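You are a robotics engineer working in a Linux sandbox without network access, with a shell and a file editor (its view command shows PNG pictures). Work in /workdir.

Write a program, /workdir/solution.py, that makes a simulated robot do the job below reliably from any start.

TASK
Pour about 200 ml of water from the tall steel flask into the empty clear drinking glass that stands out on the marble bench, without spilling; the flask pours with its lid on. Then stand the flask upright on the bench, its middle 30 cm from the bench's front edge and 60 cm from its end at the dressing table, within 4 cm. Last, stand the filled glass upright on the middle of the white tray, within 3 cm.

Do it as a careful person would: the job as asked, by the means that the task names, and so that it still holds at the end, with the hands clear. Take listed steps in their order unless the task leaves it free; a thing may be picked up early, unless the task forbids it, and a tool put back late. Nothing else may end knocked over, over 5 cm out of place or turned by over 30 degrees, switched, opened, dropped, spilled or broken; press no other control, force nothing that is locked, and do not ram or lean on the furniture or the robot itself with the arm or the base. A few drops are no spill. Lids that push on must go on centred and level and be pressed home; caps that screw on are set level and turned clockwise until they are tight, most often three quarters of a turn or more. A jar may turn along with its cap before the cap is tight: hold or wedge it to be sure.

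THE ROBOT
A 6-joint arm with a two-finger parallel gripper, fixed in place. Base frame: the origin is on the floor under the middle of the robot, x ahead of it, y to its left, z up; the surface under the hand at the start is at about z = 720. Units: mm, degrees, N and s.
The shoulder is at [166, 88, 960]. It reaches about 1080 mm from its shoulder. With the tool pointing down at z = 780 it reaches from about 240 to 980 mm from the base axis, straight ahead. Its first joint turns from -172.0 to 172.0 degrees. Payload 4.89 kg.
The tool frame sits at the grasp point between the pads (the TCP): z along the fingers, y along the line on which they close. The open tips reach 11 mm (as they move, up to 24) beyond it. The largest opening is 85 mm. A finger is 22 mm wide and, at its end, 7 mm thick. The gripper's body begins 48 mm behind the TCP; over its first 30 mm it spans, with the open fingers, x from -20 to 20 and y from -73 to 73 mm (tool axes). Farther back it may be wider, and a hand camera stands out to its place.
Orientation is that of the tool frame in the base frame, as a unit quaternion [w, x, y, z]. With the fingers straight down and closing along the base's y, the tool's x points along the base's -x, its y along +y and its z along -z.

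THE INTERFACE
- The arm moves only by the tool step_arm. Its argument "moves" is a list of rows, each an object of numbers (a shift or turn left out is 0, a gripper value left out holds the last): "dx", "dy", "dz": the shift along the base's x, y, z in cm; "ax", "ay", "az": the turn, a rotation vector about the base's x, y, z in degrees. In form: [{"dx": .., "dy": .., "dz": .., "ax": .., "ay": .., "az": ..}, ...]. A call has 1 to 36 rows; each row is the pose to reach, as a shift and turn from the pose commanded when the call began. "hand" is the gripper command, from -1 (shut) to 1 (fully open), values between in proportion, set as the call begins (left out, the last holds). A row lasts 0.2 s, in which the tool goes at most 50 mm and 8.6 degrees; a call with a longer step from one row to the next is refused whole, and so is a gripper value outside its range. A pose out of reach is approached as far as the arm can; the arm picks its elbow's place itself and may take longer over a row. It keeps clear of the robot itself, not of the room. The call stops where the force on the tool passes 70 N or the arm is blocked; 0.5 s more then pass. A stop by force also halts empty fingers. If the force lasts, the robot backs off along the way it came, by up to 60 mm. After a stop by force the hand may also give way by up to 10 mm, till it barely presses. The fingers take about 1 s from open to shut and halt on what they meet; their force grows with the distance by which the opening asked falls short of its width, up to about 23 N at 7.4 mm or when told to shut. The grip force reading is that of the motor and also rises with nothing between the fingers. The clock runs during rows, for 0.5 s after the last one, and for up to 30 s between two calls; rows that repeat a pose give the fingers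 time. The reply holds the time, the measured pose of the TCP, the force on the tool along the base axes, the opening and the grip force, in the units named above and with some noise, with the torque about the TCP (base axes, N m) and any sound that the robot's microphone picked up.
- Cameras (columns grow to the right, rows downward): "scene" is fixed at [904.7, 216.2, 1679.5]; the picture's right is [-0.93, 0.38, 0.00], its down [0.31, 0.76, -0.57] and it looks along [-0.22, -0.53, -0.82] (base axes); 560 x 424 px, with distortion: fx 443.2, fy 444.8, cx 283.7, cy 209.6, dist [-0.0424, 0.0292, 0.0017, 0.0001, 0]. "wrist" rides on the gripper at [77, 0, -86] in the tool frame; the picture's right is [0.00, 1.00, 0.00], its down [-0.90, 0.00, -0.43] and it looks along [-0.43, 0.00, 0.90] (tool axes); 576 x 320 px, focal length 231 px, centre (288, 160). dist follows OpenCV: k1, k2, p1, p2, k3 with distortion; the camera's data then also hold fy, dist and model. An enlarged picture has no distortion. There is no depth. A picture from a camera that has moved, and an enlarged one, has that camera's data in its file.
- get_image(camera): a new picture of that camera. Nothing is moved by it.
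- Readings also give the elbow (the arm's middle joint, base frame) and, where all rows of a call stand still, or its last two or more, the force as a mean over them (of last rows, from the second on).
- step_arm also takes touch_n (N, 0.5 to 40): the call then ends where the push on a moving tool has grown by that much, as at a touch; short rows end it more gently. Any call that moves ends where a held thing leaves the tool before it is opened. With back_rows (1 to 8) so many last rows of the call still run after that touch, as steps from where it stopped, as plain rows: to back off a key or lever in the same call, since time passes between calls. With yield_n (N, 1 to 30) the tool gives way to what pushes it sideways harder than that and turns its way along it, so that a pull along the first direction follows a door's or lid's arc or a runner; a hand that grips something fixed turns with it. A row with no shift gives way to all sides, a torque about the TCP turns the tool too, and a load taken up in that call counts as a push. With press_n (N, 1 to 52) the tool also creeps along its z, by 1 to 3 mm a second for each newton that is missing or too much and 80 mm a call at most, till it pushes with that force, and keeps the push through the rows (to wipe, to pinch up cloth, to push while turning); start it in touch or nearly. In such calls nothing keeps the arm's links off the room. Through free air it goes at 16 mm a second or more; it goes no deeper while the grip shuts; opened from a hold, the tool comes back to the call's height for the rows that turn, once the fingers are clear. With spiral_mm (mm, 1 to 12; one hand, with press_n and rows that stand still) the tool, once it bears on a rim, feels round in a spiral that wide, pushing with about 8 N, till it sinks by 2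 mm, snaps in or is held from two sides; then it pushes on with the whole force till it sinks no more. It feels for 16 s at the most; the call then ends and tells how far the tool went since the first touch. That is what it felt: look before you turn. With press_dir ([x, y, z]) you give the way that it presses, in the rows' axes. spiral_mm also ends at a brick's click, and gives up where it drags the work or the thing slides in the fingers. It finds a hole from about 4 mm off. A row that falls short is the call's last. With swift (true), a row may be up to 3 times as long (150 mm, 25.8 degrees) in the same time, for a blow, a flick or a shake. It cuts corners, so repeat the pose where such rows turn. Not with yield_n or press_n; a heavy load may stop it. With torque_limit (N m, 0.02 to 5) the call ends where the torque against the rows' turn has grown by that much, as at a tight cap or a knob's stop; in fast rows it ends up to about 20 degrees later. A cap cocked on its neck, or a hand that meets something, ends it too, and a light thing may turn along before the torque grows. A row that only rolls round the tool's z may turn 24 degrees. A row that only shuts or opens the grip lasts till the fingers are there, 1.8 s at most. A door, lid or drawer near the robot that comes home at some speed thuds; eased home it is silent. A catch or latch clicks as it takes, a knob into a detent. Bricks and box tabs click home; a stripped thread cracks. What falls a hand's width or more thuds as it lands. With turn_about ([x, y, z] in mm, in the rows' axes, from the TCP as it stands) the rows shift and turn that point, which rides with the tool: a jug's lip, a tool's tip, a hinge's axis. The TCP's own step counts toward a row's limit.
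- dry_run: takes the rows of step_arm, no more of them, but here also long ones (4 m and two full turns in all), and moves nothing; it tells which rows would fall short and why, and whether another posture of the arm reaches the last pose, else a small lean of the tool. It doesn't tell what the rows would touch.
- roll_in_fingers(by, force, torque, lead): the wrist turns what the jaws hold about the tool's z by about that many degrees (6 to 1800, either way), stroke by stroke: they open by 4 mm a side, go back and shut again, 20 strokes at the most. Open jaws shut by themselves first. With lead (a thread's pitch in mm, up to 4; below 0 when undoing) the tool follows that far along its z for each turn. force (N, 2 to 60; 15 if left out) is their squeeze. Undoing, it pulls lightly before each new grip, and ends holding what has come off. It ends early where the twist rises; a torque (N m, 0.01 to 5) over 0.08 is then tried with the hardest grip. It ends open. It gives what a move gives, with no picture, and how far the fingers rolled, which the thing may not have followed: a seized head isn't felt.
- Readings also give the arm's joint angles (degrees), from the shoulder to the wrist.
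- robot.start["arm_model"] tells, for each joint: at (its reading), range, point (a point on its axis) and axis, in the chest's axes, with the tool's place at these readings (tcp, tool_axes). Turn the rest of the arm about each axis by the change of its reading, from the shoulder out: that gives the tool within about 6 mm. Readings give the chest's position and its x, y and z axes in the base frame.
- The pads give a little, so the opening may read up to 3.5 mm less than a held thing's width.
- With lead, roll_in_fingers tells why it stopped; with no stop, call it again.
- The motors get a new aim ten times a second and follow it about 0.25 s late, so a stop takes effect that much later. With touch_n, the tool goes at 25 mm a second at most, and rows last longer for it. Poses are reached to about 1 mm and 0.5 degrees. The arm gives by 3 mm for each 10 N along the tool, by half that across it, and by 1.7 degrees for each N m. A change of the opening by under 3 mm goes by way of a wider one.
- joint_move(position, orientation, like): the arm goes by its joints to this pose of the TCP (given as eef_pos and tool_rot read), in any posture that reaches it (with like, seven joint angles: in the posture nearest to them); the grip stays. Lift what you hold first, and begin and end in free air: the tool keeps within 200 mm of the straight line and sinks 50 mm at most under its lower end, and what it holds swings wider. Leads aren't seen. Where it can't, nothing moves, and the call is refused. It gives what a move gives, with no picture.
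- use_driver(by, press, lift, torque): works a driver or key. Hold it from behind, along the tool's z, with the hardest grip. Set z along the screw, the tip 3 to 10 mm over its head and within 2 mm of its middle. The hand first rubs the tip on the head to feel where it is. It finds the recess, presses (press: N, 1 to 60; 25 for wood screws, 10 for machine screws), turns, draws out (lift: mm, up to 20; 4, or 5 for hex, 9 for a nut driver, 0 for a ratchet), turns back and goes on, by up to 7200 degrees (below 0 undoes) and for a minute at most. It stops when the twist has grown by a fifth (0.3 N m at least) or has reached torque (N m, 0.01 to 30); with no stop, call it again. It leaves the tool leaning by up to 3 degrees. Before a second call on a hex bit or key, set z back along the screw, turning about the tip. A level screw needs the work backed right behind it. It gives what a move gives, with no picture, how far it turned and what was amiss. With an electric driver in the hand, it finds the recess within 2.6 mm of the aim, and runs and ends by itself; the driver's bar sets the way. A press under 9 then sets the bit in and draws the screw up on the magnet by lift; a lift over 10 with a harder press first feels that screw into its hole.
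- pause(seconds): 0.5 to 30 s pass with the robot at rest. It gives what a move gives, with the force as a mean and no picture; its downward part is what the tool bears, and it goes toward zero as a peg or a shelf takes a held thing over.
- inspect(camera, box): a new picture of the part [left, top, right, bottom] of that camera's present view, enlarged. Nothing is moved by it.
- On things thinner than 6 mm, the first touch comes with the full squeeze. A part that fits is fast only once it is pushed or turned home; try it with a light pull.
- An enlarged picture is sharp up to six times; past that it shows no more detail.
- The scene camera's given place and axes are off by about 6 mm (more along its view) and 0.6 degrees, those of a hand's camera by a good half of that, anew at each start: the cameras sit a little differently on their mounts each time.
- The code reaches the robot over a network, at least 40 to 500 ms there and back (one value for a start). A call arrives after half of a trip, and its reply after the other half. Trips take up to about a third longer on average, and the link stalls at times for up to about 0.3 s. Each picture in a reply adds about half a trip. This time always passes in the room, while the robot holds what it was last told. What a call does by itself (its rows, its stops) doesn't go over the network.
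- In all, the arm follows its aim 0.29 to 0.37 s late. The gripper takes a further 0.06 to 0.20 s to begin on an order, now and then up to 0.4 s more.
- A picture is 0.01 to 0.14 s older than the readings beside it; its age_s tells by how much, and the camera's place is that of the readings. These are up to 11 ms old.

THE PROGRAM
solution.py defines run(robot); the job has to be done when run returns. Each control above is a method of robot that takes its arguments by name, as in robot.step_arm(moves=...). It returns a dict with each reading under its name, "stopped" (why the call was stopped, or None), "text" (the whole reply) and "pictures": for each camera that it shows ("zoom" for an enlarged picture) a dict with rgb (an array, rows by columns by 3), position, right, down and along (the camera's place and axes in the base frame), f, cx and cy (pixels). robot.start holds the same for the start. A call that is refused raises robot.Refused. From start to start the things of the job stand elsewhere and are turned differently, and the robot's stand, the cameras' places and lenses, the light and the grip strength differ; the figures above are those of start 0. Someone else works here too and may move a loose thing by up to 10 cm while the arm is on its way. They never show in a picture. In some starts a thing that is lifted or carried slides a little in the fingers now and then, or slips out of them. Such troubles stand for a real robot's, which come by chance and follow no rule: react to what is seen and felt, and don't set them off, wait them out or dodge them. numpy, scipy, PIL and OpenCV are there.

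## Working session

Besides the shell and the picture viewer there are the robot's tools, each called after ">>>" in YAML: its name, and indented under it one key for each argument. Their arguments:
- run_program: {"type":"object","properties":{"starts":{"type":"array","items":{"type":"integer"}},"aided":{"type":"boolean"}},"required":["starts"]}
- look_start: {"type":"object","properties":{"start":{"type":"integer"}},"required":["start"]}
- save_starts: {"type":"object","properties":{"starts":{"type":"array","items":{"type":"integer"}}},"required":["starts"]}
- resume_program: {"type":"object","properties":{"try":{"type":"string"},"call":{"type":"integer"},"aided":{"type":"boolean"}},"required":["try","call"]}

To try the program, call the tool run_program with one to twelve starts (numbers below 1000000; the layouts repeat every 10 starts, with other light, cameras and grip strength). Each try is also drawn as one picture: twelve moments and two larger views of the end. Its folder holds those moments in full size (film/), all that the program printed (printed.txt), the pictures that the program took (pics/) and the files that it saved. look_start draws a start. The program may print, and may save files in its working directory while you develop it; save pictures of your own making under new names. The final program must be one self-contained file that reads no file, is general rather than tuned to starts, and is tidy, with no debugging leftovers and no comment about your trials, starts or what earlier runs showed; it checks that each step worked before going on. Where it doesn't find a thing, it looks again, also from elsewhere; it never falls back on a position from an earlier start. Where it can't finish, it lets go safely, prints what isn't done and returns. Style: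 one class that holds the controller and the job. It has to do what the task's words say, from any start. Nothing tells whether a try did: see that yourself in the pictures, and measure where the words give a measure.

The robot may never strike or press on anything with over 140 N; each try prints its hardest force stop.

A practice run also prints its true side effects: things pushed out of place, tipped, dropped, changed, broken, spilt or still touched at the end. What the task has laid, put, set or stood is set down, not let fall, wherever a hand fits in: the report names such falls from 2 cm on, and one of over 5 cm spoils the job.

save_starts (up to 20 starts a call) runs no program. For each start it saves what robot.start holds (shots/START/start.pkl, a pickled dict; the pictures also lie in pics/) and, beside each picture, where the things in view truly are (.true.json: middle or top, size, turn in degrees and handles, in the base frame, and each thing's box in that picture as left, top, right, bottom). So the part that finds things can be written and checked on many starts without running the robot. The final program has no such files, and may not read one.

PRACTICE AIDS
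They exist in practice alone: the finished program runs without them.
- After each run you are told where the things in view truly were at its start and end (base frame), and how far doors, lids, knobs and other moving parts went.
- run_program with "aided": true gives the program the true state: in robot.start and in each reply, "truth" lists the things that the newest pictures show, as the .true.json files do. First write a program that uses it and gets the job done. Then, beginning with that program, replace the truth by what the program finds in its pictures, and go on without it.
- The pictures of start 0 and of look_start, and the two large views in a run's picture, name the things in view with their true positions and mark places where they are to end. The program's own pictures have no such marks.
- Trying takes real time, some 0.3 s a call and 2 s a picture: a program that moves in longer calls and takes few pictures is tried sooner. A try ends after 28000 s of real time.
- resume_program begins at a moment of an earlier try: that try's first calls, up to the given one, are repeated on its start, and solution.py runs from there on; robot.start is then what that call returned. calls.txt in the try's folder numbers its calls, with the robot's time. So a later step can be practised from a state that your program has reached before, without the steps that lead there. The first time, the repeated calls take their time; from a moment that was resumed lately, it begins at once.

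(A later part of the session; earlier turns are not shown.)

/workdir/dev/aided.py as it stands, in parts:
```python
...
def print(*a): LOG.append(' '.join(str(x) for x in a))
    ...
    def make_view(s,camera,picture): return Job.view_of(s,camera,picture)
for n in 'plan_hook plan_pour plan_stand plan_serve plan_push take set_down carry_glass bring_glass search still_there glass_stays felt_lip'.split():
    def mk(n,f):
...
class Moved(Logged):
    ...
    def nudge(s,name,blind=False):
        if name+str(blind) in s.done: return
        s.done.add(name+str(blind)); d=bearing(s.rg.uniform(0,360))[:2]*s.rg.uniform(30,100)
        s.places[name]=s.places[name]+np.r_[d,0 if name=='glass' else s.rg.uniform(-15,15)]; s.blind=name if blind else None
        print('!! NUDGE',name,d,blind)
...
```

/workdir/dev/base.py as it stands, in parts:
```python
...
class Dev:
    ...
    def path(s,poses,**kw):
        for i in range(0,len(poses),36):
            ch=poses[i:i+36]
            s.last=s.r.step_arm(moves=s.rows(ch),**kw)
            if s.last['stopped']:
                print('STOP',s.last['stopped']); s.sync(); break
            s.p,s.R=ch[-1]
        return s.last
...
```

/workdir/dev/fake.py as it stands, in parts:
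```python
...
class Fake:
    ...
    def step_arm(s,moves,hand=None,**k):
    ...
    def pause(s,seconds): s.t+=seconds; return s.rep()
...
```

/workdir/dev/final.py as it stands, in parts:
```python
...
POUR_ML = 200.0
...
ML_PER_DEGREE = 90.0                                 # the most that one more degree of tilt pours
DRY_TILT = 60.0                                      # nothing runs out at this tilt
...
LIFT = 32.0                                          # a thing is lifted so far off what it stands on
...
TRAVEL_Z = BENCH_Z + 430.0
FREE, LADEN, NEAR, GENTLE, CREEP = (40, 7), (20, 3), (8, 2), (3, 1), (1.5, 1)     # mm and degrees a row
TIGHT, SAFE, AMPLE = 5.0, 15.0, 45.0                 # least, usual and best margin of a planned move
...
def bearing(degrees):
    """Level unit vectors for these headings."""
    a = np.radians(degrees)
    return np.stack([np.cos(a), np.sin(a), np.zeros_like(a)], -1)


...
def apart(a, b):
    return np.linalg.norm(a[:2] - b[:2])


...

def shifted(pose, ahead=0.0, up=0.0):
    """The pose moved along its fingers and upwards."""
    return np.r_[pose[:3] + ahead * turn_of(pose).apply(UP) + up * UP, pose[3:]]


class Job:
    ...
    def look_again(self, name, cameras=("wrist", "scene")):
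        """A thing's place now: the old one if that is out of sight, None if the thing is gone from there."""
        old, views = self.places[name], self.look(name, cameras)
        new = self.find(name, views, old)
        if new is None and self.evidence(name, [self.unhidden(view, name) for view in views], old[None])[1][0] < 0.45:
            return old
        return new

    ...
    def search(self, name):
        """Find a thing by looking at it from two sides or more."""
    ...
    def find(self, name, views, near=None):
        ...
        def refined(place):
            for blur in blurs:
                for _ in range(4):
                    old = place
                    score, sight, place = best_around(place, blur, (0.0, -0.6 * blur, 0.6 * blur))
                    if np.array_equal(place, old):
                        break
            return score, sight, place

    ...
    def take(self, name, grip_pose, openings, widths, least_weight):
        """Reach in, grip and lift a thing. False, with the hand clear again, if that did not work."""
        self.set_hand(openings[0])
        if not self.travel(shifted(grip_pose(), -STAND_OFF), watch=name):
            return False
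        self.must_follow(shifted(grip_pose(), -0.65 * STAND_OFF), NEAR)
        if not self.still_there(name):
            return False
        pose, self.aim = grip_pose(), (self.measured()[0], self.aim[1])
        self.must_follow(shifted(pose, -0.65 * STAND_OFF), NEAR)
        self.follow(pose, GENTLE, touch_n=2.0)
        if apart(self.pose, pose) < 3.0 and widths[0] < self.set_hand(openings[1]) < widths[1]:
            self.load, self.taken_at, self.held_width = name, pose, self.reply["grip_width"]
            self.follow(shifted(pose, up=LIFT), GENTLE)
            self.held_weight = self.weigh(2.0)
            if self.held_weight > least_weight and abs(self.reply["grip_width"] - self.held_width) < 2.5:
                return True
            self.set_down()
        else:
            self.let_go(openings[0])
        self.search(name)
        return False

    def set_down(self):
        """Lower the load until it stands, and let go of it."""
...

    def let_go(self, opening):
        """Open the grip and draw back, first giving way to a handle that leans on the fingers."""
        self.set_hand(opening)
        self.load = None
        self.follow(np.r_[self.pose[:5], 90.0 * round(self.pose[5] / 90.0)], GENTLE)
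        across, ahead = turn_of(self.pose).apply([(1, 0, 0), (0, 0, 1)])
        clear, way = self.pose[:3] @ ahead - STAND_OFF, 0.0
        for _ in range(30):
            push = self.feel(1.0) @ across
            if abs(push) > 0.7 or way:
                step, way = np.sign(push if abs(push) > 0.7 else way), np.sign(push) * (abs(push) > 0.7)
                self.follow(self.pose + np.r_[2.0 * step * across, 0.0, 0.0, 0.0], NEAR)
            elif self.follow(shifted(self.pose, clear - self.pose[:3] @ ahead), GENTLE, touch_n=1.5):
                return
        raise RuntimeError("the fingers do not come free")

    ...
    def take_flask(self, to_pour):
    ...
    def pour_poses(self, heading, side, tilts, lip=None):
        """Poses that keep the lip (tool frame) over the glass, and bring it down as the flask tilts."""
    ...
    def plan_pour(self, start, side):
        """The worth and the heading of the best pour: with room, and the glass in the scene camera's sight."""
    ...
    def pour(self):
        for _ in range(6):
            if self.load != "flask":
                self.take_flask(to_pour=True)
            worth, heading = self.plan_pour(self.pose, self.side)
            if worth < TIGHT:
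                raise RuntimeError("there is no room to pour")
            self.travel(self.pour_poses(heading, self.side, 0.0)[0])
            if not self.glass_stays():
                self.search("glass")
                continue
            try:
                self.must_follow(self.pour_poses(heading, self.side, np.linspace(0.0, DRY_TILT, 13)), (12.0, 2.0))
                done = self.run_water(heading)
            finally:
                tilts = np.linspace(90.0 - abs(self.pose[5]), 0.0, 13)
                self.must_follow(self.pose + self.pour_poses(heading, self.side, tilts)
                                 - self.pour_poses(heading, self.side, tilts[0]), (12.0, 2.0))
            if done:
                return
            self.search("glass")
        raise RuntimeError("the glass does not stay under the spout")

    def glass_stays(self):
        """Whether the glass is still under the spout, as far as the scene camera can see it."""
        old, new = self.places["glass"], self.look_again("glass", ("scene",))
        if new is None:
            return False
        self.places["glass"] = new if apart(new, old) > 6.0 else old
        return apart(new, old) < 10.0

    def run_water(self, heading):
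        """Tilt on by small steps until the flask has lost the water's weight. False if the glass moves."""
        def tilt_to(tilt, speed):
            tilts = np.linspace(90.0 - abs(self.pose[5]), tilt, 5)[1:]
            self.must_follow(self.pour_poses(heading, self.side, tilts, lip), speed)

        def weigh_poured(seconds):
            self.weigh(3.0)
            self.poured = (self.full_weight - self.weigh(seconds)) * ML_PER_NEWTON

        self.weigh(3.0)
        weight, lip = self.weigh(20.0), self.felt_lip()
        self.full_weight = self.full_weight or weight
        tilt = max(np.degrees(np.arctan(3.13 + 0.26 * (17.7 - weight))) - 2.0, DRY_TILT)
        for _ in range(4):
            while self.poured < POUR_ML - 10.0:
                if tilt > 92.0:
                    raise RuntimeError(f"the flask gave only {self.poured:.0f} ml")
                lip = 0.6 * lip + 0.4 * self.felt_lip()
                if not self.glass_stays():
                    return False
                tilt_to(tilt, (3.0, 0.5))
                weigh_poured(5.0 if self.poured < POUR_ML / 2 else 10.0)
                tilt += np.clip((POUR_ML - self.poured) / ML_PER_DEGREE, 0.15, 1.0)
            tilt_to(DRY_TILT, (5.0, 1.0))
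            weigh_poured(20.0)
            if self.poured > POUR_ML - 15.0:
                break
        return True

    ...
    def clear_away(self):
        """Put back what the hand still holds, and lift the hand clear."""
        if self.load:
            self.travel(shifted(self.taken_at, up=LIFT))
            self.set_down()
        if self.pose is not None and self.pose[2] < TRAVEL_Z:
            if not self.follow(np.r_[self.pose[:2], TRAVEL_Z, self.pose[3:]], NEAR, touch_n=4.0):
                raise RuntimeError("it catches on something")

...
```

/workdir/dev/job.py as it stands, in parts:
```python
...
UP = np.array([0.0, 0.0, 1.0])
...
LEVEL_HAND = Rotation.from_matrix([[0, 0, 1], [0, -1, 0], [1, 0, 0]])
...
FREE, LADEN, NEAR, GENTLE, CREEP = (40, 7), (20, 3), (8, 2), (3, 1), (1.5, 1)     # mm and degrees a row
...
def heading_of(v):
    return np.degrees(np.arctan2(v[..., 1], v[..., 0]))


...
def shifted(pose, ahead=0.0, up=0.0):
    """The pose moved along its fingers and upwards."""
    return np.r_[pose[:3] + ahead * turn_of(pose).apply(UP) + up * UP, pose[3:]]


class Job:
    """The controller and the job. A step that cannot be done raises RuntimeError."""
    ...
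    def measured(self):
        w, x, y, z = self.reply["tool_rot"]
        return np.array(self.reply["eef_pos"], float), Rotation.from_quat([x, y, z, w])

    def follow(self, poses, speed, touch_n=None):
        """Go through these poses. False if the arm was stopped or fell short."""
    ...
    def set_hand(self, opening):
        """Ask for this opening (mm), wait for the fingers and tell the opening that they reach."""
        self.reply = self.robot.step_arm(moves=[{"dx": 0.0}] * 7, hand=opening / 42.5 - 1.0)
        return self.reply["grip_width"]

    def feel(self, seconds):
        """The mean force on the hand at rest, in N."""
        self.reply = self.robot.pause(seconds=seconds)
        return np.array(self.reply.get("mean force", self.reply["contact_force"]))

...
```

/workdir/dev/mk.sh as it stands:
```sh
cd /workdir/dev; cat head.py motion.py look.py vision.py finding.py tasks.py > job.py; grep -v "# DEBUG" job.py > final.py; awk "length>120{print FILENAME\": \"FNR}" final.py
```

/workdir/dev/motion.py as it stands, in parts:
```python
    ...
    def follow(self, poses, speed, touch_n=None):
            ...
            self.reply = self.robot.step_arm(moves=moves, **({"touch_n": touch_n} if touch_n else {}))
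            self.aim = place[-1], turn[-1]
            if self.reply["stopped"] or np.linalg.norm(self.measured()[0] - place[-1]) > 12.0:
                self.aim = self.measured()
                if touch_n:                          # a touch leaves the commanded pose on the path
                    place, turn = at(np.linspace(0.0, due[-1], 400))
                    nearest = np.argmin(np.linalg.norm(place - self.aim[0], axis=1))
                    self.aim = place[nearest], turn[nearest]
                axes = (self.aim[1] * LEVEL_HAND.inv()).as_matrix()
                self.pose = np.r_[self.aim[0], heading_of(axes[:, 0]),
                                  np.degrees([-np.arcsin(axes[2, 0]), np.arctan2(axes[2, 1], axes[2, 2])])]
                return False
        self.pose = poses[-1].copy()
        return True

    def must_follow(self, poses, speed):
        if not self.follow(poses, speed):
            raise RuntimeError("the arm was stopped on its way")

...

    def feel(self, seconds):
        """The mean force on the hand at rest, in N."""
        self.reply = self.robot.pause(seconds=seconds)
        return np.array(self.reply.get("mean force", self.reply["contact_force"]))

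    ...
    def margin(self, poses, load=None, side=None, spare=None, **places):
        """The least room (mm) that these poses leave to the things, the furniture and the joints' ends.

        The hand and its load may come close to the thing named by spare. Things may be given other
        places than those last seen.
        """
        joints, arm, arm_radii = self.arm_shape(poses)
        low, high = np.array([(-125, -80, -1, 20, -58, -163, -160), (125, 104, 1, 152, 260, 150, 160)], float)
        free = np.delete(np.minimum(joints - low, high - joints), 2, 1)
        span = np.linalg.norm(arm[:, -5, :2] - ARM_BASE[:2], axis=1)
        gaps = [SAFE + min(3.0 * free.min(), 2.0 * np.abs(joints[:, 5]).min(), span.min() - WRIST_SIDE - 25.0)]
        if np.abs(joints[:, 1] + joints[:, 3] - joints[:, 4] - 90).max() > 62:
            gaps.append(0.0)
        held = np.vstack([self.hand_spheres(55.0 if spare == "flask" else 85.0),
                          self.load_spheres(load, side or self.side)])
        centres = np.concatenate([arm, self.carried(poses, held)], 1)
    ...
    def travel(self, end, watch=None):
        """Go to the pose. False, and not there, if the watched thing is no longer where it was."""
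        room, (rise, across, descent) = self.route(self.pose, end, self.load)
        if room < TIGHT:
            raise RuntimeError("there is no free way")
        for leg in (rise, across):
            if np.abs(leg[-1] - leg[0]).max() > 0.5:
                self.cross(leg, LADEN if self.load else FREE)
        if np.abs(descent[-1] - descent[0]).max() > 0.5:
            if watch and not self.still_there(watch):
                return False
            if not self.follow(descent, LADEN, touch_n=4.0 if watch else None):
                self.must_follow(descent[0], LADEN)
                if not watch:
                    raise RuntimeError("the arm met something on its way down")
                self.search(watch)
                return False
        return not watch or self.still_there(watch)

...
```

```bash
cd /workdir && grep -n -B3 -A4 "touch_n': 2.0" runs/020_start42/log.txt | head -14 | cut -c1-200; sed -n 28,45p runs/020_start42/calls.txt; cat > /workdir/solution.py <<'E'
import sys; sys.path.insert(0,'/workdir/dev')
from job import *
def run(robot):
    j=Job(robot)
    p0,R=j.measured(); ax=(R*LEVEL_HAND.inv()).as_matrix()
    j.pose=base=np.r_[p0,heading_of(ax[:,0]),0,90*np.sign(ax[2,1])]
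    for d in (-16,-12,-8,-4,0,4,8,12,16,20):
        j.set_hand(55)
        ok=j.follow(shifted(base,d),GENTLE,touch_n=3)
        w=j.set_hand(85)
        print(d,ok,round((j.measured()[0]-p0)@R.apply(UP),1),w,j.feel(1),j.reply['moment'])
E
```

```text
48-      find flask [ 517.2 -578.1  179.3] near [ 516.8 -580.2  178.4] score 0.81/1.64 cpu 0.5 
49-<< still_there True
50-#53 t135 step_arm 1  p [438.0, -519.5, 933.2] F [-0.2, -0.2, -1.0] M [0.0, 0.02, 0.0] w 54.9 q5 -128 q6 90  
51:#54 t140 step_arm 22 {'touch_n': 2.0} p [435.6, -585.6, 933.0] F [1.9, 0.0, -0.6] M [0.0, 0.04, -0.05] w 55.1 q5 -124 q6 90  
52-#55 t148 step_arm 7 {'hand': 1.0} p [435.8, -585.6, 931.8] F [-0.69, 0.27, -5.1] M [0.09, 0.06, 0.04] w 74.3 q5 -124 q6 90  
53-#56 t151 step_arm 11  p [436.4, -584.3, 962.0] F [0.1, 0.3, -17.4] M [-0.13, 1.26, 0.0] w 75.0 q5 -124 q6 88  
54-#57 t154 pause  {'seconds': 2.0} p [436.4, -584.3, 962.0] F [-0.21, -0.02, -17.87] M [-0.07, 1.24, -0.01] w 75.0 q5 -124 q6 88  
55-<< take True
--
158-      find glass [ 630.3 -122.9    0. ] near [ 630.2 -123.     0. ] score 0.92/1.96 cpu 0.2 
159-<< still_there True
160-#135 t426 step_arm 1  p [568.8, -133.6, 800.1] F [-0.2, 0.2, 0.0] M [-0.02, 0.01, -0.02] w 85.5 q5 -28 q6 -30  
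161:#136 t432 step_arm 22 {'touch_n': 2.0} p [630.0, -123.1, 784.4] F [-0.2, -0.1, -0.2] M [0.0, 0.0, 0.04] w 85.5 q5 -36 q6 -21  
162-#137 t435 step_arm 7 {'hand': -1.0} p [629.9, -123.4, 784.5] F [-0.03, -0.19, 0.15] M [0.02, -0.01, -0.03] w 64.7 q5 -36 q6 -21  
28 73.8 s step_arm
29 80.3 s step_arm
30 83.6 s step_arm
31 87.3 s step_arm
32 89.4 s step_arm
33 93.0 s step_arm
34 95.8 s step_arm
35 96.2 s get_image
36 96.7 s inspect
37 98.9 s step_arm
38 101.3 s step_arm
39 104.0 s step_arm
40 104.4 s get_image
41 105.0 s inspect
42 110.5 s step_arm
43 112.3 s step_arm
44 116.8 s step_arm
45 117.2 s get_image
```

>>> resume_program:
  try: "020_start42"
  call: 54

```text
start 42: the program crashed; ended at 141 s after 0 calls; force stops 0; side effects: flask is still touched; picture: runs/022_start42/film.png
truly, at the start (base frame, mm): steel flask middle [533.0, -567.0, 866.0], turned 135.0 degrees; drinking glass middle [629.0, -124.0, 786.0], turned -145.0 degrees; marble bench top [534.0, -456.0, 720.0], turned -135.0 degrees; white tray middle [838.0, -262.0, 729.0], turned 30.0 degrees; flask lid middle [544.0, -578.0, 1012.0], turned 135.0 degrees
truly, at the end (base frame, mm): steel flask middle [501.0, -579.0, 866.0], turned 178.0 degrees; drinking glass middle [629.0, -124.0, 786.0], turned -145.0 degrees; marble bench top [534.0, -456.0, 720.0], turned -135.0 degrees; white tray middle [838.0, -262.0, 729.0], turned 30.0 degrees; flask lid middle [516.0, -580.0, 1012.0], turned 178.0 degrees; mains adapter middle [417.0, -889.0, 734.0], turned -127.0 degrees; adapter lead middle [399.0, -971.0, 723.0]
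Traceback (most recent call last):
  File "solution.py", line 4, in run
    j=Job(robot)
  File "/workdir/dev/job.py", line 124, in __init__
    self.scene = robot.start["pictures"]["scene"]
                 ~~~~~~~~~~~~~~~~~~~~~~~^^^^^^^^^
KeyError: 'scene'
```

```bash
cd /workdir && sed -i 's/^    j=Job(robot)/    robot.start.setdefault("pictures",{})["scene"]={}; j=Job(robot)/' solution.py
```

```text
(no output)
```

>>> resume_program:
  try: "020_start42"
  call: 54

```text
start 42: the program ran to its end; ended at 263 s after 40 calls; force stops 0; side effects: flask is still touched; picture: runs/023_start42/film.png
truly, at the start (base frame, mm): steel flask middle [533.0, -567.0, 866.0], turned 135.0 degrees; drinking glass middle [629.0, -124.0, 786.0], turned -145.0 degrees; marble bench top [534.0, -456.0, 720.0], turned -135.0 degrees; white tray middle [838.0, -262.0, 729.0], turned 30.0 degrees; flask lid middle [544.0, -578.0, 1012.0], turned 135.0 degrees
truly, at the end (base frame, mm): steel flask middle [493.0, -589.0, 866.0], turned -171.0 degrees; drinking glass middle [629.0, -124.0, 786.0], turned -145.0 degrees; marble bench top [534.0, -456.0, 720.0], turned -135.0 degrees; white tray middle [838.0, -262.0, 729.0], turned 30.0 degrees; flask lid middle [508.0, -587.0, 1012.0], turned -171.0 degrees; mains adapter middle [417.0, -889.0, 734.0], turned -127.0 degrees; adapter lead middle [399.0, -971.0, 723.0]
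-16 True -16.7 84.8 [-1.65 -1.21 -0.93] [0.06, 0.03, -0.02]
-12 True -12.0 83.7 [-1.02 -1.11 -3.91] [0.19, 0.04, 0.02]
-8 True -9.4 80.9 [ 0.41  0.42 -8.1 ] [-0.1, 0.05, 0.05]
-4 True -5.3 74.6 [-0.94  0.34 -5.65] [-0.07, 0.07, 0.05]
0 False -2.2 74.8 [-1.26 -0.23 -5.62] [0.19, 0.17, 0.05]
4 False 0.1 74.9 [-0.69  0.02 -5.22] [0.09, 0.0, -0.07]
8 False 5.4 75.5 [-0.27  1.14 -7.19] [0.09, 0.02, 0.13]
12 False 6.3 76.2 [-0.61  0.68 -5.12] [0.06, 0.0, 0.06]
16 False 6.8 82.2 [-3.09 -1.05  0.39] [0.11, 0.0, 0.11]
20 False 16.5 81.9 [-3.15 -1.65 -0.69] [0.24, 0.04, 0.02]
```

```bash
cd /workdir/dev && python3 - <<'E'
import re
def sub(fn,a,b):
    s=open(fn).read(); assert s.count(a)==1,(fn,a,s.count(a)); open(fn,'w').write(s.replace(a,b))
sub('motion.py','[(-125, -80, -1, 20, -58, -163, -160), (125, 104, 1, 152, 260, 150, 160)]','[(-100, -80, -1, 20, -58, -163, -160), (100, 104, 1, 152, 260, 150, 160)]')
sub('head.py','''def shifted(pose,''','''def pose_of(place, turn):
    axes = (turn * LEVEL_HAND.inv()).as_matrix()
    pitch, roll = np.degrees([-np.arcsin(axes[2, 0]), np.arctan2(axes[2, 1], axes[2, 2])])
    return np.r_[place, heading_of(axes[:, 0]), pitch, roll]


def shifted(pose,''')
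sub('motion.py','''                axes = (self.aim[1] * LEVEL_HAND.inv()).as_matrix()
                self.pose = np.r_[self.aim[0], heading_of(axes[:, 0]),
                                  np.degrees([-np.arcsin(axes[2, 0]), np.arctan2(axes[2, 1], axes[2, 2])])]
''','''                self.pose = pose_of(*self.aim)
''')
sub('motion.py','''    def feel(self, seconds):''','''    def load_has_slid(self):
        return self.load is not None and abs(self.reply["grip_width"] - self.held_width) > 3.0

    def feel(self, seconds):''')
sub('motion.py','''                self.search(watch)
                return False''','''                if not self.load_has_slid():
                    self.search(watch)
                return False''')
sub('tasks.py','''abs(self.reply["grip_width"] - self.held_width) < 2.5:''','''not self.load_has_slid():''')
sub('tasks.py','''    def let_go(self, opening):''','''    def put_back(self):
        self.travel(shifted(self.taken_at, up=LIFT))
        self.set_down()

    def let_go(self, opening):''')
sub('tasks.py','''        if self.load:
            self.travel(shifted(self.taken_at, up=LIFT))
            self.set_down()
''','''        if self.load:
            self.put_back()
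''')
sub('tasks.py','''        for _ in range(6):
            if self.load != "flask":
                self.take_flask(to_pour=True)
            worth, heading = self.plan_pour(self.pose, self.side)
            if worth < TIGHT:
                raise RuntimeError("there is no room to pour")
            self.travel(self.pour_poses(heading, self.side, 0.0)[0])
            if not self.glass_stays():
                self.search("glass")
                continue
            try:
                self.must_follow(self.pour_poses(heading, self.side, np.linspace(0.0, DRY_TILT, 13)), (12.0, 2.0))
                done = self.run_water(heading)
            finally:
                tilts = np.linspace(90.0 - abs(self.pose[5]), 0.0, 13)
                self.must_follow(self.pose + self.pour_poses(heading, self.side, tilts)
                                 - self.pour_poses(heading, self.side, tilts[0]), (12.0, 2.0))
            if done:
                return
            self.search("glass")
        raise RuntimeError("the glass does not stay under the spout")
''','''        for _ in range(6):
            if self.load != "flask":
                self.take_flask(to_pour=True)
            worth, heading = self.plan_pour(self.pose, self.side)
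            if worth < TIGHT:
                raise RuntimeError("there is no room to pour")
            self.travel(self.pour_poses(heading, self.side, 0.0)[0])
            if self.spout_over_glass():
                try:
                    self.must_follow(self.pour_poses(heading, self.side, np.linspace(0.0, DRY_TILT, 13)), TILTING)
                    if self.run_water(heading):
                        return
                finally:
                    tilts = np.linspace(self.tilt_of(self.pose), 0.0, 13)
                    self.must_follow(self.pose + self.pour_poses(heading, self.side, tilts)
                                     - self.pour_poses(heading, self.side, tilts[0]), TILTING)
            if self.load_has_slid():
                self.put_back()
            self.search("glass")
        raise RuntimeError("the spout does not stay over the glass")
''')
sub('tasks.py','''    def glass_stays(self):
        """Whether the glass is still under the spout, as far as the scene camera can see it."""
        old, new = self.places["glass"], self.look_again("glass", ("scene",))
        if new is None:
            return False
        self.places["glass"] = new if apart(new, old) > 6.0 else old
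        return apart(new, old) < 10.0
''','''    def spout_over_glass(self):
        """Whether the flask is still fast in the fingers, and the glass where it was, as far as it can be seen."""
        old, new = self.places["glass"], self.look_again("glass", ("scene",))
        if new is None or self.load_has_slid():
            return False
        self.places["glass"] = new if apart(new, old) > 6.0 else old
        return apart(new, old) < 10.0

    def tilt_of(self, pose):
        return 90.0 - self.side * pose[5]
''')
sub('tasks.py','''False if the glass moves."""''','''False if a thing moves."""''')
sub('tasks.py','''np.linspace(90.0 - abs(self.pose[5]), tilt, 5)[1:]''','''np.linspace(self.tilt_of(self.pose), tilt, 5)[1:]''')
sub('tasks.py','''        for _ in range(4):
            while self.poured''','''        reached, lags = 0.0, []                      # the hand sags behind the tilt asked for, and not evenly
        for _ in range(4):
            while self.poured''')
sub('tasks.py','''if not self.glass_stays():
                    return False''','''if not self.spout_over_glass():
                    return False''')
sub('tasks.py','''                tilt += np.clip((POUR_ML - self.poured) / ML_PER_DEGREE, 0.15, 1.0)
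''','''                lags.append(tilt - self.tilt_of(pose_of(*self.measured())))
                reached = max(reached, tilt - lags[-1])
                tilt = reached + np.mean(lags) + np.clip((POUR_ML - self.poured) / ML_PER_DEGREE, 0.15, 1.0)
''')
sub('head.py','''FREE, LADEN, NEAR, GENTLE, CREEP = (40, 7), (20, 3), (8, 2), (3, 1), (1.5, 1)     # mm and degrees a row''',
 '''FREE, LADEN, TILTING = (40, 7), (20, 3), (12, 2)     # speeds, in mm and degrees a row
NEAR, GENTLE, CREEP = (8, 2), (3, 1), (1.5, 1)''')
sub('aided.py','still_there glass_stays felt_lip','still_there spout_over_glass put_back')
sub('aided.py','''d=bearing(s.rg.uniform(0,360))[:2]*s.rg.uniform(30,100)''','''d=bearing(s.rg.uniform(0,360) if name!='tray' else heading_of(s.places[name])+s.rg.uniform(90,270))[:2]*s.rg.uniform(30,100)''')
E
grep -n glass_stays *.py | grep -v -E "^(job|final)"; sh mk.sh; cp final.py ../solution.py; python3 -c "import final"; grep -n -E "DEBUG|debug" final.py
```

```text
(no output)
```

>>> run_program:
  starts: [60,61,62,63,64,65,66,67,68,69]

```text
start 60: the program ran to its end; ended at 492 s after 193 calls; force stops 0; side effects: none; picture: runs/024_start60/film.png
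truly, at the start (base frame, mm): steel flask middle [631.0, -515.0, 866.0], turned 167.0 degrees; drinking glass middle [739.0, -122.0, 786.0], turned -9.0 degrees; marble bench top [605.0, -456.0, 720.0], turned -135.0 degrees; white tray middle [1027.0, -339.0, 729.0], turned -152.0 degrees
truly, at the end (base frame, mm): steel flask middle [543.0, -396.0, 866.0], turned -118.0 degrees; drinking glass middle [1027.0, -338.0, 790.0], turned -21.0 degrees; marble bench top [605.0, -456.0, 720.0], turned -135.0 degrees; white tray middle [1027.0, -339.0, 729.0], turned -152.0 degrees; flask lid middle [550.0, -382.0, 1012.0], turned -118.0 degrees
Done: 199 ml poured, the flask at its place, the glass on the tray.

start 61: the program ran to its end; ended at 506 s after 193 calls; force stops 0; side effects: glass tipped; spilled 68 ml or g; glass was dropped, not set down; something was spilt; picture: runs/024_start61/film.png
truly, at the start (base frame, mm): steel flask middle [605.0, -434.0, 866.0], turned 165.0 degrees; drinking glass middle [698.0, -145.0, 786.0], turned 58.0 degrees; marble bench top [569.0, -562.0, 720.0], turned -135.0 degrees; white tray middle [879.0, -300.0, 729.0], turned -134.0 degrees; flask lid middle [620.0, -438.0, 1012.0], turned 165.0 degrees
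truly, at the end (base frame, mm): steel flask middle [501.0, -505.0, 866.0], turned -138.0 degrees; drinking glass middle [906.0, -319.0, 756.0], turned 50.0 degrees; marble bench top [569.0, -562.0, 720.0], turned -135.0 degrees; white tray middle [879.0, -300.0, 729.0], turned -134.0 degrees; flask lid middle [512.0, -494.0, 1012.0], turned -138.0 degrees
Stopped, because there is no room to carry the glass to the tray. Not done: standing the glass on the tray, checking the flask's place.

start 62: the program ran to its end; ended at 585 s after 222 calls; force stops 0; side effects: none; picture: runs/024_start62/film.png
truly, at the start (base frame, mm): steel flask middle [533.0, -567.0, 866.0], turned 135.0 degrees; drinking glass middle [629.0, -124.0, 786.0], turned -145.0 degrees; marble bench top [534.0, -456.0, 720.0], turned -135.0 degrees; white tray middle [838.0, -262.0, 729.0], turned 30.0 degrees; flask lid middle [544.0, -578.0, 1012.0], turned 135.0 degrees
truly, at the end (base frame, mm): steel flask middle [458.0, -390.0, 866.0], turned -179.0 degrees; drinking glass middle [837.0, -260.0, 790.0], turned 176.0 degrees; marble bench top [534.0, -456.0, 720.0], turned -135.0 degrees; white tray middle [838.0, -262.0, 729.0], turned 30.0 degrees; flask lid middle [473.0, -389.0, 1012.0], turned -179.0 degrees
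Done: 189 ml poured, the flask at its place, the glass on the tray.

start 63: the program ran to its end; ended at 452 s after 165 calls; force stops 0; side effects: none; picture: runs/024_start63/film.png
truly, at the start (base frame, mm): steel flask middle [636.0, -682.0, 866.0], turned -170.0 degrees; drinking glass middle [660.0, -290.0, 786.0], turned 6.0 degrees; marble bench top [605.0, -527.0, 720.0], turned -135.0 degrees; white tray middle [998.0, -433.0, 729.0], turned -150.0 degrees
truly, at the end (base frame, mm): steel flask middle [532.0, -471.0, 866.0], turned -115.0 degrees; drinking glass middle [998.0, -432.0, 790.0], turned 17.0 degrees; marble bench top [605.0, -527.0, 720.0], turned -135.0 degrees; white tray middle [998.0, -433.0, 729.0], turned -150.0 degrees; flask lid middle [539.0, -457.0, 1012.0], turned -115.0 degrees
Done: 194 ml poured, the flask at its place, the glass on the tray.

start 64: the program ran to its end; ended at 439 s after 171 calls; force stops 0; side effects: none; picture: runs/024_start64/film.png
truly, at the start (base frame, mm): steel flask middle [828.0, -388.0, 866.0], turned -124.0 degrees; drinking glass middle [530.0, -164.0, 786.0], turned 93.0 degrees; marble bench top [700.0, -395.0, 720.0], turned -90.0 degrees; white tray middle [907.0, 67.0, 729.0], turned -10.0 degrees
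truly, at the end (base frame, mm): steel flask middle [603.0, -399.0, 866.0], turned -95.0 degrees; drinking glass middle [907.0, 67.0, 790.0], turned 133.0 degrees; marble bench top [700.0, -395.0, 720.0], turned -90.0 degrees; white tray middle [907.0, 67.0, 729.0], turned -10.0 degrees; flask lid middle [604.0, -383.0, 1012.0], turned -95.0 degrees
Done: 191 ml poured, the flask at its place, the glass on the tray.

start 65: the program ran to its end; ended at 526 s after 186 calls; force stops 0; side effects: none; picture: runs/024_start65/film.png
truly, at the start (base frame, mm): steel flask middle [871.0, -251.0, 866.0], turned 156.0 degrees; drinking glass middle [478.0, -28.0, 786.0], turned 171.0 degrees; marble bench top [600.0, -295.0, 720.0], turned -90.0 degrees; white tray middle [821.0, 78.0, 729.0], turned -147.0 degrees
truly, at the end (base frame, mm): steel flask middle [500.0, -294.0, 866.0], turned 175.0 degrees; drinking glass middle [818.0, 79.0, 790.0], turned 102.0 degrees; marble bench top [600.0, -295.0, 720.0], turned -90.0 degrees; white tray middle [821.0, 78.0, 729.0], turned -147.0 degrees; flask lid middle [515.0, -295.0, 1012.0], turned 175.0 degrees
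Done: 185 ml poured, the flask at its place, the glass on the tray.

start 66: the program ran to its end; ended at 511 s after 204 calls; force stops 0; side effects: none; picture: runs/024_start66/film.png
truly, at the start (base frame, mm): steel flask middle [824.0, -569.0, 866.0], turned -75.0 degrees; drinking glass middle [660.0, -117.0, 786.0], turned 101.0 degrees; marble bench top [605.0, -456.0, 720.0], turned -135.0 degrees; white tray middle [933.0, -270.0, 729.0], turned -131.0 degrees
truly, at the end (base frame, mm): steel flask middle [538.0, -404.0, 866.0], turned -119.0 degrees; drinking glass middle [932.0, -269.0, 790.0], turned 81.0 degrees; marble bench top [605.0, -456.0, 720.0], turned -135.0 degrees; white tray middle [933.0, -270.0, 729.0], turned -131.0 degrees; flask lid middle [545.0, -391.0, 1012.0], turned -119.0 degrees
Done: 203 ml poured, the flask at its place, the glass on the tray.

start 67: the program ran to its end; ended at 452 s after 163 calls; force stops 0; side effects: none; picture: runs/024_start67/film.png
truly, at the start (base frame, mm): steel flask middle [809.0, -357.0, 866.0], turned 138.0 degrees; drinking glass middle [507.0, 8.0, 786.0], turned 13.0 degrees; marble bench top [650.0, -245.0, 720.0], turned -90.0 degrees; white tray middle [910.0, 171.0, 729.0], turned -62.0 degrees
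truly, at the end (base frame, mm): steel flask middle [565.0, -231.0, 866.0], turned 35.0 degrees; drinking glass middle [911.0, 173.0, 790.0], turned 23.0 degrees; marble bench top [650.0, -245.0, 720.0], turned -90.0 degrees; white tray middle [910.0, 171.0, 729.0], turned -62.0 degrees; flask lid middle [552.0, -240.0, 1012.0], turned 35.0 degrees
truly, parts that move: top chest drawer slides from 0 (shut) to 343 (open) mm: 0 at the start, 0 to 0 on the way, 0 at the end; middle chest drawer slides from 0 (shut) to 343 (open) mm: 0 at the start, 0 to 0 on the way, 0 at the end
Done: 199 ml poured, the flask at its place, the glass on the tray.

start 68: the program ran to its end; ended at 413 s after 148 calls; force stops 0; side effects: none; picture: runs/024_start68/film.png
truly, at the start (base frame, mm): steel flask middle [473.0, -632.0, 866.0], turned -119.0 degrees; drinking glass middle [671.0, -227.0, 786.0], turned 104.0 degrees; marble bench top [569.0, -562.0, 720.0], turned -135.0 degrees; white tray middle [945.0, -238.0, 729.0], turned -134.0 degrees
truly, at the end (base frame, mm): steel flask middle [499.0, -493.0, 866.0], turned -135.0 degrees; drinking glass middle [946.0, -238.0, 790.0], turned 109.0 degrees; white tray middle [945.0, -238.0, 729.0], turned -134.0 degrees; flask lid middle [510.0, -482.0, 1012.0], turned -135.0 degrees
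Done: 207 ml poured, the flask at its place, the glass on the tray.

start 69: the program ran to its end; ended at 443 s after 168 calls; force stops 0; side effects: none; picture: runs/024_start69/film.png
truly, at the start (base frame, mm): steel flask middle [879.0, 211.0, 866.0], turned 124.0 degrees; drinking glass middle [607.0, 185.0, 786.0], turned 94.0 degrees; marble bench top [845.0, 145.0, 720.0], turned -45.0 degrees; white tray middle [700.0, 557.0, 729.0], turned -83.0 degrees
truly, at the end (base frame, mm): steel flask middle [768.0, 92.0, 866.0], turned 114.0 degrees; drinking glass middle [699.0, 559.0, 790.0], turned 94.0 degrees; marble bench top [845.0, 145.0, 720.0], turned -45.0 degrees; white tray middle [700.0, 557.0, 729.0], turned -83.0 degrees
Done: 214 ml poured, the flask at its place, the glass on the tray.
```

```bash
cd /workdir; ls runs/024_start61 runs/024_start61/film; tail -n 62 runs/024_start61/calls.txt | tr '\n' ';'; ls runs/024_start61/pics | grep png | tail -24 | tr '\n' ' '
```

```text
runs/024_start61:
calls.txt
film
film.png
pics
printed.txt
solution.py

runs/024_start61/film:
00_0s.png
01_19s.png
02_44s.png
03_72s.png
04_99s.png
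05_133s.png
06_180s.png
07_229s.png
08_298s.png
09_390s.png
10_463s.png
11_506s.png
132 395.5 s step_arm;133 397.5 s step_arm;134 401.0 s step_arm;135 401.2 s get_image;136 401.5 s inspect;137 416.2 s step_arm;138 416.4 s get_image;139 416.6 s inspect;140 418.6 s step_arm;141 418.8 s get_image;142 419.1 s inspect;143 420.3 s step_arm;144 425.5 s step_arm;145 428.2 s step_arm;146 431.1 s step_arm;147 433.8 s pause;148 435.6 s step_arm;149 436.9 s step_arm;150 437.9 s step_arm;151 439.4 s step_arm;152 441.0 s step_arm;153 442.5 s step_arm;154 444.2 s step_arm;155 447.1 s step_arm;156 448.3 s step_arm;157 449.8 s step_arm;158 451.4 s step_arm;159 452.9 s step_arm;160 455.8 s step_arm;161 457.0 s step_arm;162 458.6 s step_arm;163 460.2 s step_arm;164 461.5 s step_arm;165 463.1 s pause;166 464.5 s step_arm;167 466.1 s step_arm;168 467.6 s step_arm;169 467.8 s get_image;170 468.1 s inspect;171 469.9 s pause;172 473.3 s step_arm;173 474.2 s step_arm;174 475.9 s pause;175 483.5 s step_arm;176 485.4 s step_arm;177 486.8 s step_arm;178 489.4 s step_arm;179 489.6 s get_image;180 489.9 s inspect;181 491.5 s step_arm;182 493.6 s step_arm;183 496.2 s step_arm;184 496.4 s get_image;185 496.7 s inspect;186 497.1 s get_image;187 497.4 s get_image;188 501.2 s get_image;189 501.4 s get_image;190 504.7 s get_image;191 505.0 s inspect;192 505.3 s get_image;193 505.6 s inspect;158_wrist.png 159_zoom.png 160_wrist.png 161_zoom.png 165_wrist.png 166_zoom.png 169_wrist.png 170_zoom.png 172_wrist.png 173_zoom.png 202_wrist.png 203_zoom.png 213_wrist.png 214_zoom.png 218_wrist.png 219_zoom.png 220_wrist.png 221_scene.png 222_wrist.png 223_scene.png 224_wrist.png 225_zoom.png 226_wrist.png 227_zoom.png 
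```

View /workdir/runs/024_start61/film.png

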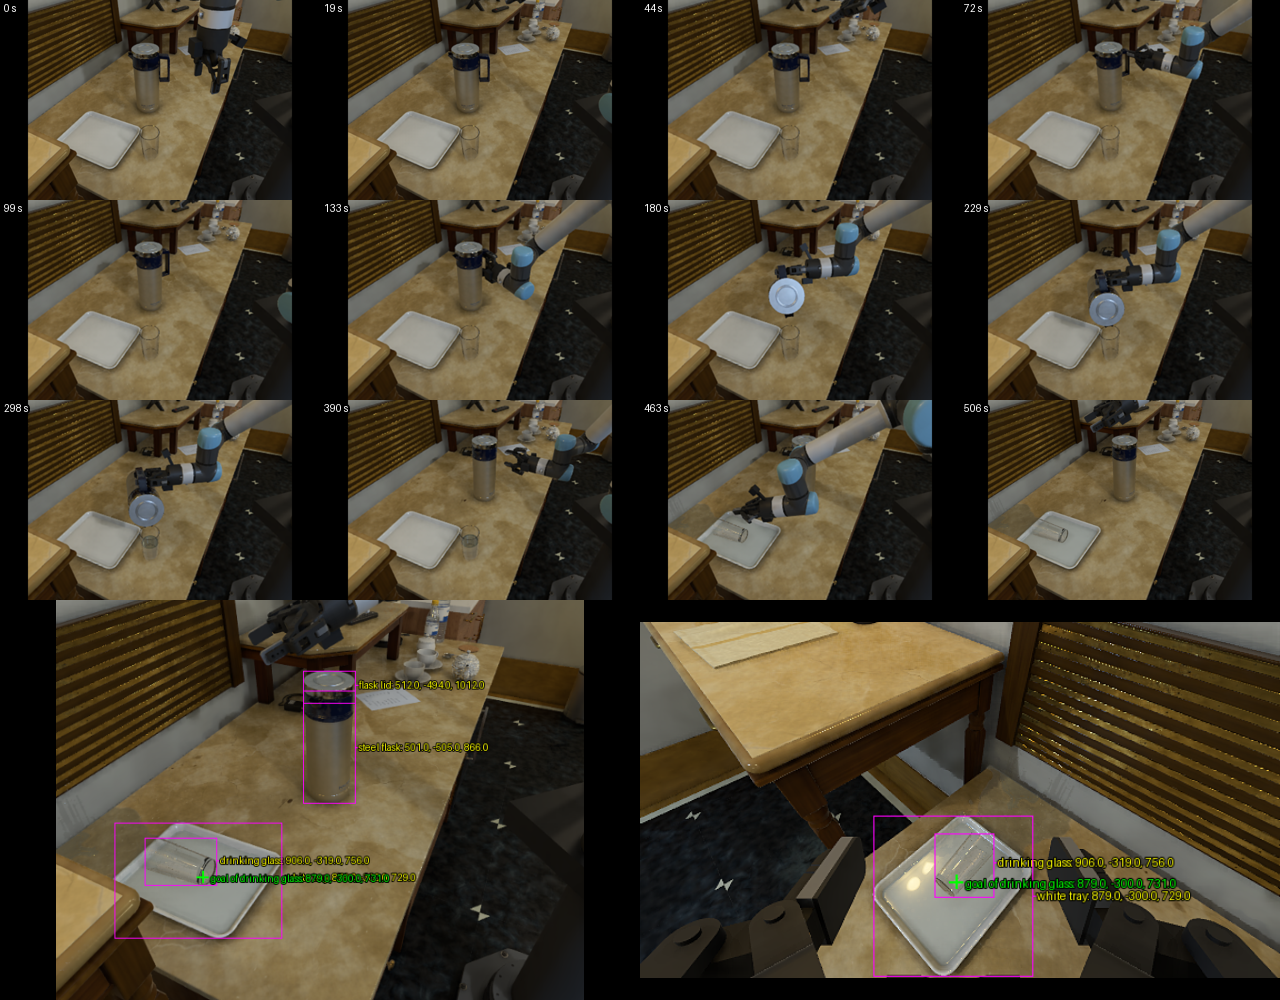

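```bash
cd /workdir && cp solution.py solution_v024.py && cat > solution.py <<'E'
def run(robot):
    print(robot.start['text'][:700])
    r=robot.get_image(camera='wrist')
    t=r.get('truth') or []
    if isinstance(t,dict): t=t['things']
    print([(x['name'],x['centre'],x.get('tilt')) for x in t if 'glass' in x['name']])
E
```

```text
(no output)
```

>>> resume_program:
  try: "024_start61"
  call: 163
  aided: true

```text
start 61: the program ran to its end; ended at 461 s after 1 calls; force stops 0; side effects: glass is still touched; picture: runs/025_start61/film.png
truly, at the start (base frame, mm): steel flask middle [605.0, -434.0, 866.0], turned 165.0 degrees; drinking glass middle [698.0, -145.0, 786.0], turned 58.0 degrees; marble bench top [569.0, -562.0, 720.0], turned -135.0 degrees; white tray middle [879.0, -300.0, 729.0], turned -134.0 degrees; flask lid middle [620.0, -438.0, 1012.0], turned 165.0 degrees
truly, at the end (base frame, mm): steel flask middle [501.0, -505.0, 866.0], turned -138.0 degrees; drinking glass middle [855.0, -277.0, 817.0], turned 51.0 degrees; white tray middle [879.0, -300.0, 729.0], turned -134.0 degrees; flask lid middle [512.0, -494.0, 1012.0], turned -138.0 degrees
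t: 460.2
eef_pos: [847.6, -272.2, 889.2]
tool_rot: [0.154, 0.77, -0.191, 0.59]
contact_force: [-0.2, 0.0, -3.6]
moment: [0.06, 0.04, -0.02]
grip_width: 69.7
grasp_force: 20.1
joint angles: [-28.2, 43.2, 0.0, 81.2, 19.5, -90.4, -0.6]
elbow: [322.4, -131.9, 1270.5]
joints allow a turn about the tool's z of: [170.0, -170.0]
chest position: [0.2, 0.0, 959.9]
chest axes: [[1.0, 0.0, -0.0001], [0.0, 1.0, 0.0001], [0.0001, -0.0001, 1.0]]
[('drinking glass', [855.0, -277.0, 817.0], 3)]
```

>>> resume_program:
  try: "024_start61"
  call: 164
  aided: true

```text
start 61: the program ran to its end; ended at 462 s after 1 calls; force stops 0; side effects: glass tipped; spilled 68 ml or g; glass was dropped, not set down; something was spilt; picture: runs/026_start61/film.png
truly, at the start (base frame, mm): steel flask middle [605.0, -434.0, 866.0], turned 165.0 degrees; drinking glass middle [698.0, -145.0, 786.0], turned 58.0 degrees; marble bench top [569.0, -562.0, 720.0], turned -135.0 degrees; white tray middle [879.0, -300.0, 729.0], turned -134.0 degrees; flask lid middle [620.0, -438.0, 1012.0], turned 165.0 degrees
truly, at the end (base frame, mm): steel flask middle [501.0, -505.0, 866.0], turned -138.0 degrees; drinking glass middle [906.0, -319.0, 756.0], turned 50.0 degrees; white tray middle [879.0, -300.0, 729.0], turned -134.0 degrees; flask lid middle [512.0, -494.0, 1012.0], turned -138.0 degrees
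t: 461.5
eef_pos: [852.0, -276.6, 890.6]
tool_rot: [0.156, 0.768, -0.192, 0.59]
contact_force: [-0.5, 0.2, 0.5]
moment: [0.04, 0.01, -0.02]
grip_width: 69.7
grasp_force: 0.1
joint angles: [-28.3, 43.8, 0.0, 80.0, 19.0, -90.5, -0.6]
elbow: [324.4, -133.9, 1267.5]
joints allow a turn about the tool's z of: [170.0, -170.0]
chest position: [-0.0, 0.1, 959.9]
chest axes: [[1.0, 0.0, 0.0001], [0.0, 1.0, 0.0], [-0.0001, 0.0, 1.0]]
stopped in row 3: the force on the tool changed by as much as was asked; the commanded pose now lies on the row's line, as far along as the tool got
[('drinking glass', [906.0, -319.0, 756.0], 87)]
```

>>> resume_program:
  try: "024_start61"
  call: 147
  aided: true

```text
start 61: the program ran to its end; ended at 434 s after 1 calls; force stops 0; side effects: glass is still touched; picture: runs/027_start61/film.png
truly, at the start (base frame, mm): steel flask middle [605.0, -434.0, 866.0], turned 165.0 degrees; drinking glass middle [698.0, -145.0, 786.0], turned 58.0 degrees; marble bench top [569.0, -562.0, 720.0], turned -135.0 degrees; white tray middle [879.0, -300.0, 729.0], turned -134.0 degrees; flask lid middle [620.0, -438.0, 1012.0], turned 165.0 degrees
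truly, at the end (base frame, mm): steel flask middle [501.0, -505.0, 866.0], turned -138.0 degrees; drinking glass middle [698.0, -144.0, 812.0], turned 59.0 degrees; marble bench top [569.0, -562.0, 720.0], turned -135.0 degrees; white tray middle [879.0, -300.0, 729.0], turned -134.0 degrees; flask lid middle [512.0, -494.0, 1012.0], turned -138.0 degrees
t: 433.8
eef_pos: [697.1, -143.4, 816.5]
tool_rot: [0.112, 0.782, -0.134, 0.598]
contact_force: [-0.4, 0.1, -3.6]
mean force: [0.18, 0.06, -4.15]
moment: [0.01, -0.04, 0.03]
grip_width: 63.9
grasp_force: 20.9
joint angles: [-26.9, 33.1, 0.0, 117.1, 44.9, -83.6, -2.6]
elbow: [272.0, -100.6, 1315.5]
chest position: [0.2, 0.1, 959.9]
chest axes: [[1.0, 0.0, -0.0001], [0.0, 1.0, 0.0], [0.0001, 0.0, 1.0]]
[('drinking glass', [698.0, -144.0, 812.0], 1)]
```

```bash
cd /workdir && cat > solution.py <<'E'
import numpy as np
def run(robot):
    def g():
        r=robot.get_image(camera='wrist'); t=r.get('truth') or []
        if isinstance(t,dict): t=t['things']
        return [(x['centre'],x.get('tilt')) for x in t if 'glass' in x['name']]
    for i in range(6):
        r=robot.pause(seconds=2); print('rest',r['t'],r['eef_pos'],r['grip_width'],r['grasp_force'],r['mean force'],g())
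    for i in range(30):
        s=1 if (i//5)%2==0 else -1
        r=robot.step_arm(moves=[dict(dx=s*0.3*k,dy=-s*0.3*k) for k in (1,2,3,4)]); print(r['t'],r['eef_pos'],r['grip_width'],r['grasp_force'],r['contact_force'],r['moment'],r['stopped'],g() if i%2 else '')
E
```

```text
(no output)
```

>>> resume_program:
  try: "024_start61"
  call: 147
  aided: true

```text
start 61: the program ran to its end; ended at 503 s after 57 calls; force stops 0; side effects: glass is still touched; picture: runs/028_start61/film.png
truly, at the start (base frame, mm): steel flask middle [605.0, -434.0, 866.0], turned 165.0 degrees; drinking glass middle [698.0, -145.0, 786.0], turned 58.0 degrees; marble bench top [569.0, -562.0, 720.0], turned -135.0 degrees; white tray middle [879.0, -300.0, 729.0], turned -134.0 degrees; flask lid middle [620.0, -438.0, 1012.0], turned 165.0 degrees
truly, at the end (base frame, mm): steel flask middle [501.0, -505.0, 866.0], turned -138.0 degrees; drinking glass middle [699.0, -144.0, 812.0], turned 59.0 degrees; marble bench top [569.0, -562.0, 720.0], turned -135.0 degrees; white tray middle [879.0, -300.0, 729.0], turned -134.0 degrees; flask lid middle [512.0, -494.0, 1012.0], turned -138.0 degrees
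63.9 20.8 [-1.4, 0.1, -4.6] [-0.02, -0.04, 0.01] None 
461.6 [745.9, -191.1, 816.0] 63.9 20.8 [0.9, 0.7, -5.1] [-0.01, -0.01, -0.02] None [([747.0, -191.0, 811.0], 1)]
463.5 [733.8, -179.4, 817.3] 63.9 20.6 [0.1, 0.0, -3.6] [-0.01, 0.01, -0.01] None 
465.0 [722.0, -167.5, 817.1] 63.9 20.7 [0.1, 0.2, -4.3] [-0.01, -0.02, 0.01] None [([723.0, -168.0, 812.0], 1)]
466.9 [709.4, -156.3, 817.2] 63.9 20.9 [-0.6, 0.2, -4.0] [-0.04, -0.01, 0.03] None 
468.4 [698.3, -143.4, 816.4] 63.9 21.1 [0.2, -0.3, -4.6] [0.01, -0.01, 0.04] None [([699.0, -144.0, 812.0], 1)]
470.3 [710.7, -155.0, 816.8] 63.9 21.5 [0.4, -0.7, -4.6] [-0.04, -0.02, 0.02] None 
471.8 [723.5, -168.1, 816.1] 63.9 20.4 [0.2, -0.5, -4.9] [-0.01, 0.02, 0.01] None [([724.0, -169.0, 811.0], 1)]
473.7 [733.2, -180.3, 815.8] 63.9 20.6 [0.3, -0.9, -5.1] [0.01, 0.01, -0.01] None 
475.2 [745.4, -191.5, 816.5] 63.9 20.9 [0.0, 0.4, -3.5] [0.0, 0.02, -0.03] None [([746.0, -192.0, 812.0], 1)]
477.0 [758.1, -203.7, 815.8] 63.9 21.0 [0.4, -0.4, -3.4] [0.03, 0.01, 0.02] None 
478.6 [745.3, -190.9, 815.5] 63.9 20.6 [0.2, 0.4, -4.3] [0.0, 0.0, -0.01] None [([746.0, -191.0, 811.0], 1)]
480.4 [734.4, -179.4, 816.3] 63.9 21.2 [0.2, 0.1, -4.3] [0.0, 0.01, 0.01] None 
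482.0 [722.5, -168.1, 815.9] 63.9 20.7 [0.4, 0.4, -3.8] [-0.03, 0.06, -0.02] None [([723.0, -168.0, 811.0], 1)]
483.8 [710.2, -156.0, 815.2] 63.9 20.6 [-0.5, -0.8, -4.8] [0.02, 0.02, -0.04] None 
485.4 [698.0, -143.6, 816.6] 63.9 20.5 [0.1, 0.2, -4.4] [-0.01, 0.0, -0.03] None [([699.0, -144.0, 812.0], 1)]
487.2 [709.8, -156.6, 816.5] 63.9 21.1 [-0.2, -0.4, -4.7] [0.04, -0.01, 0.01] None 
488.8 [722.5, -167.9, 816.6] 63.9 20.4 [-0.9, 0.1, -4.0] [-0.02, -0.01, 0.0] None [([723.0, -168.0, 812.0], 1)]
490.6 [733.8, -178.9, 816.0] 63.9 20.9 [-0.3, -1.5, -4.2] [-0.01, -0.01, 0.0] None 
492.2 [746.5, -192.0, 816.2] 63.9 20.5 [0.1, 0.3, -4.4] [0.0, -0.01, 0.0] None [([747.0, -192.0, 812.0], 1)]
494.0 [758.0, -204.9, 815.5] 63.9 20.9 [0.5, -0.1, -5.0] [-0.01, 0.02, 0.03] None 
495.5 [745.7, -192.5, 816.7] 63.9 21.2 [-0.1, 1.0, -3.9] [0.0, 0.05, -0.01] None [([746.0, -193.0, 812.0], 1)]
497.4 [734.1, -179.2, 815.7] 63.9 20.9 [0.5, 0.9, -4.3] [0.04, -0.01, 0.01] None 
499.0 [722.0, -168.2, 816.2] 63.9 20.8 [0.8, 0.3, -4.7] [0.02, -0.03, -0.01] None [([723.0, -168.0, 811.0], 1)]
501.0 [708.8, -156.5, 816.2] 63.9 20.6 [0.0, -0.5, -4.1] [0.01, -0.01, -0.03] None 
502.6 [697.9, -143.2, 817.0] 63.9 21.0 [-0.3, 0.7, -3.8] [-0.01, 0.03, -0.01] None [([699.0, -144.0, 812.0], 1)]
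```

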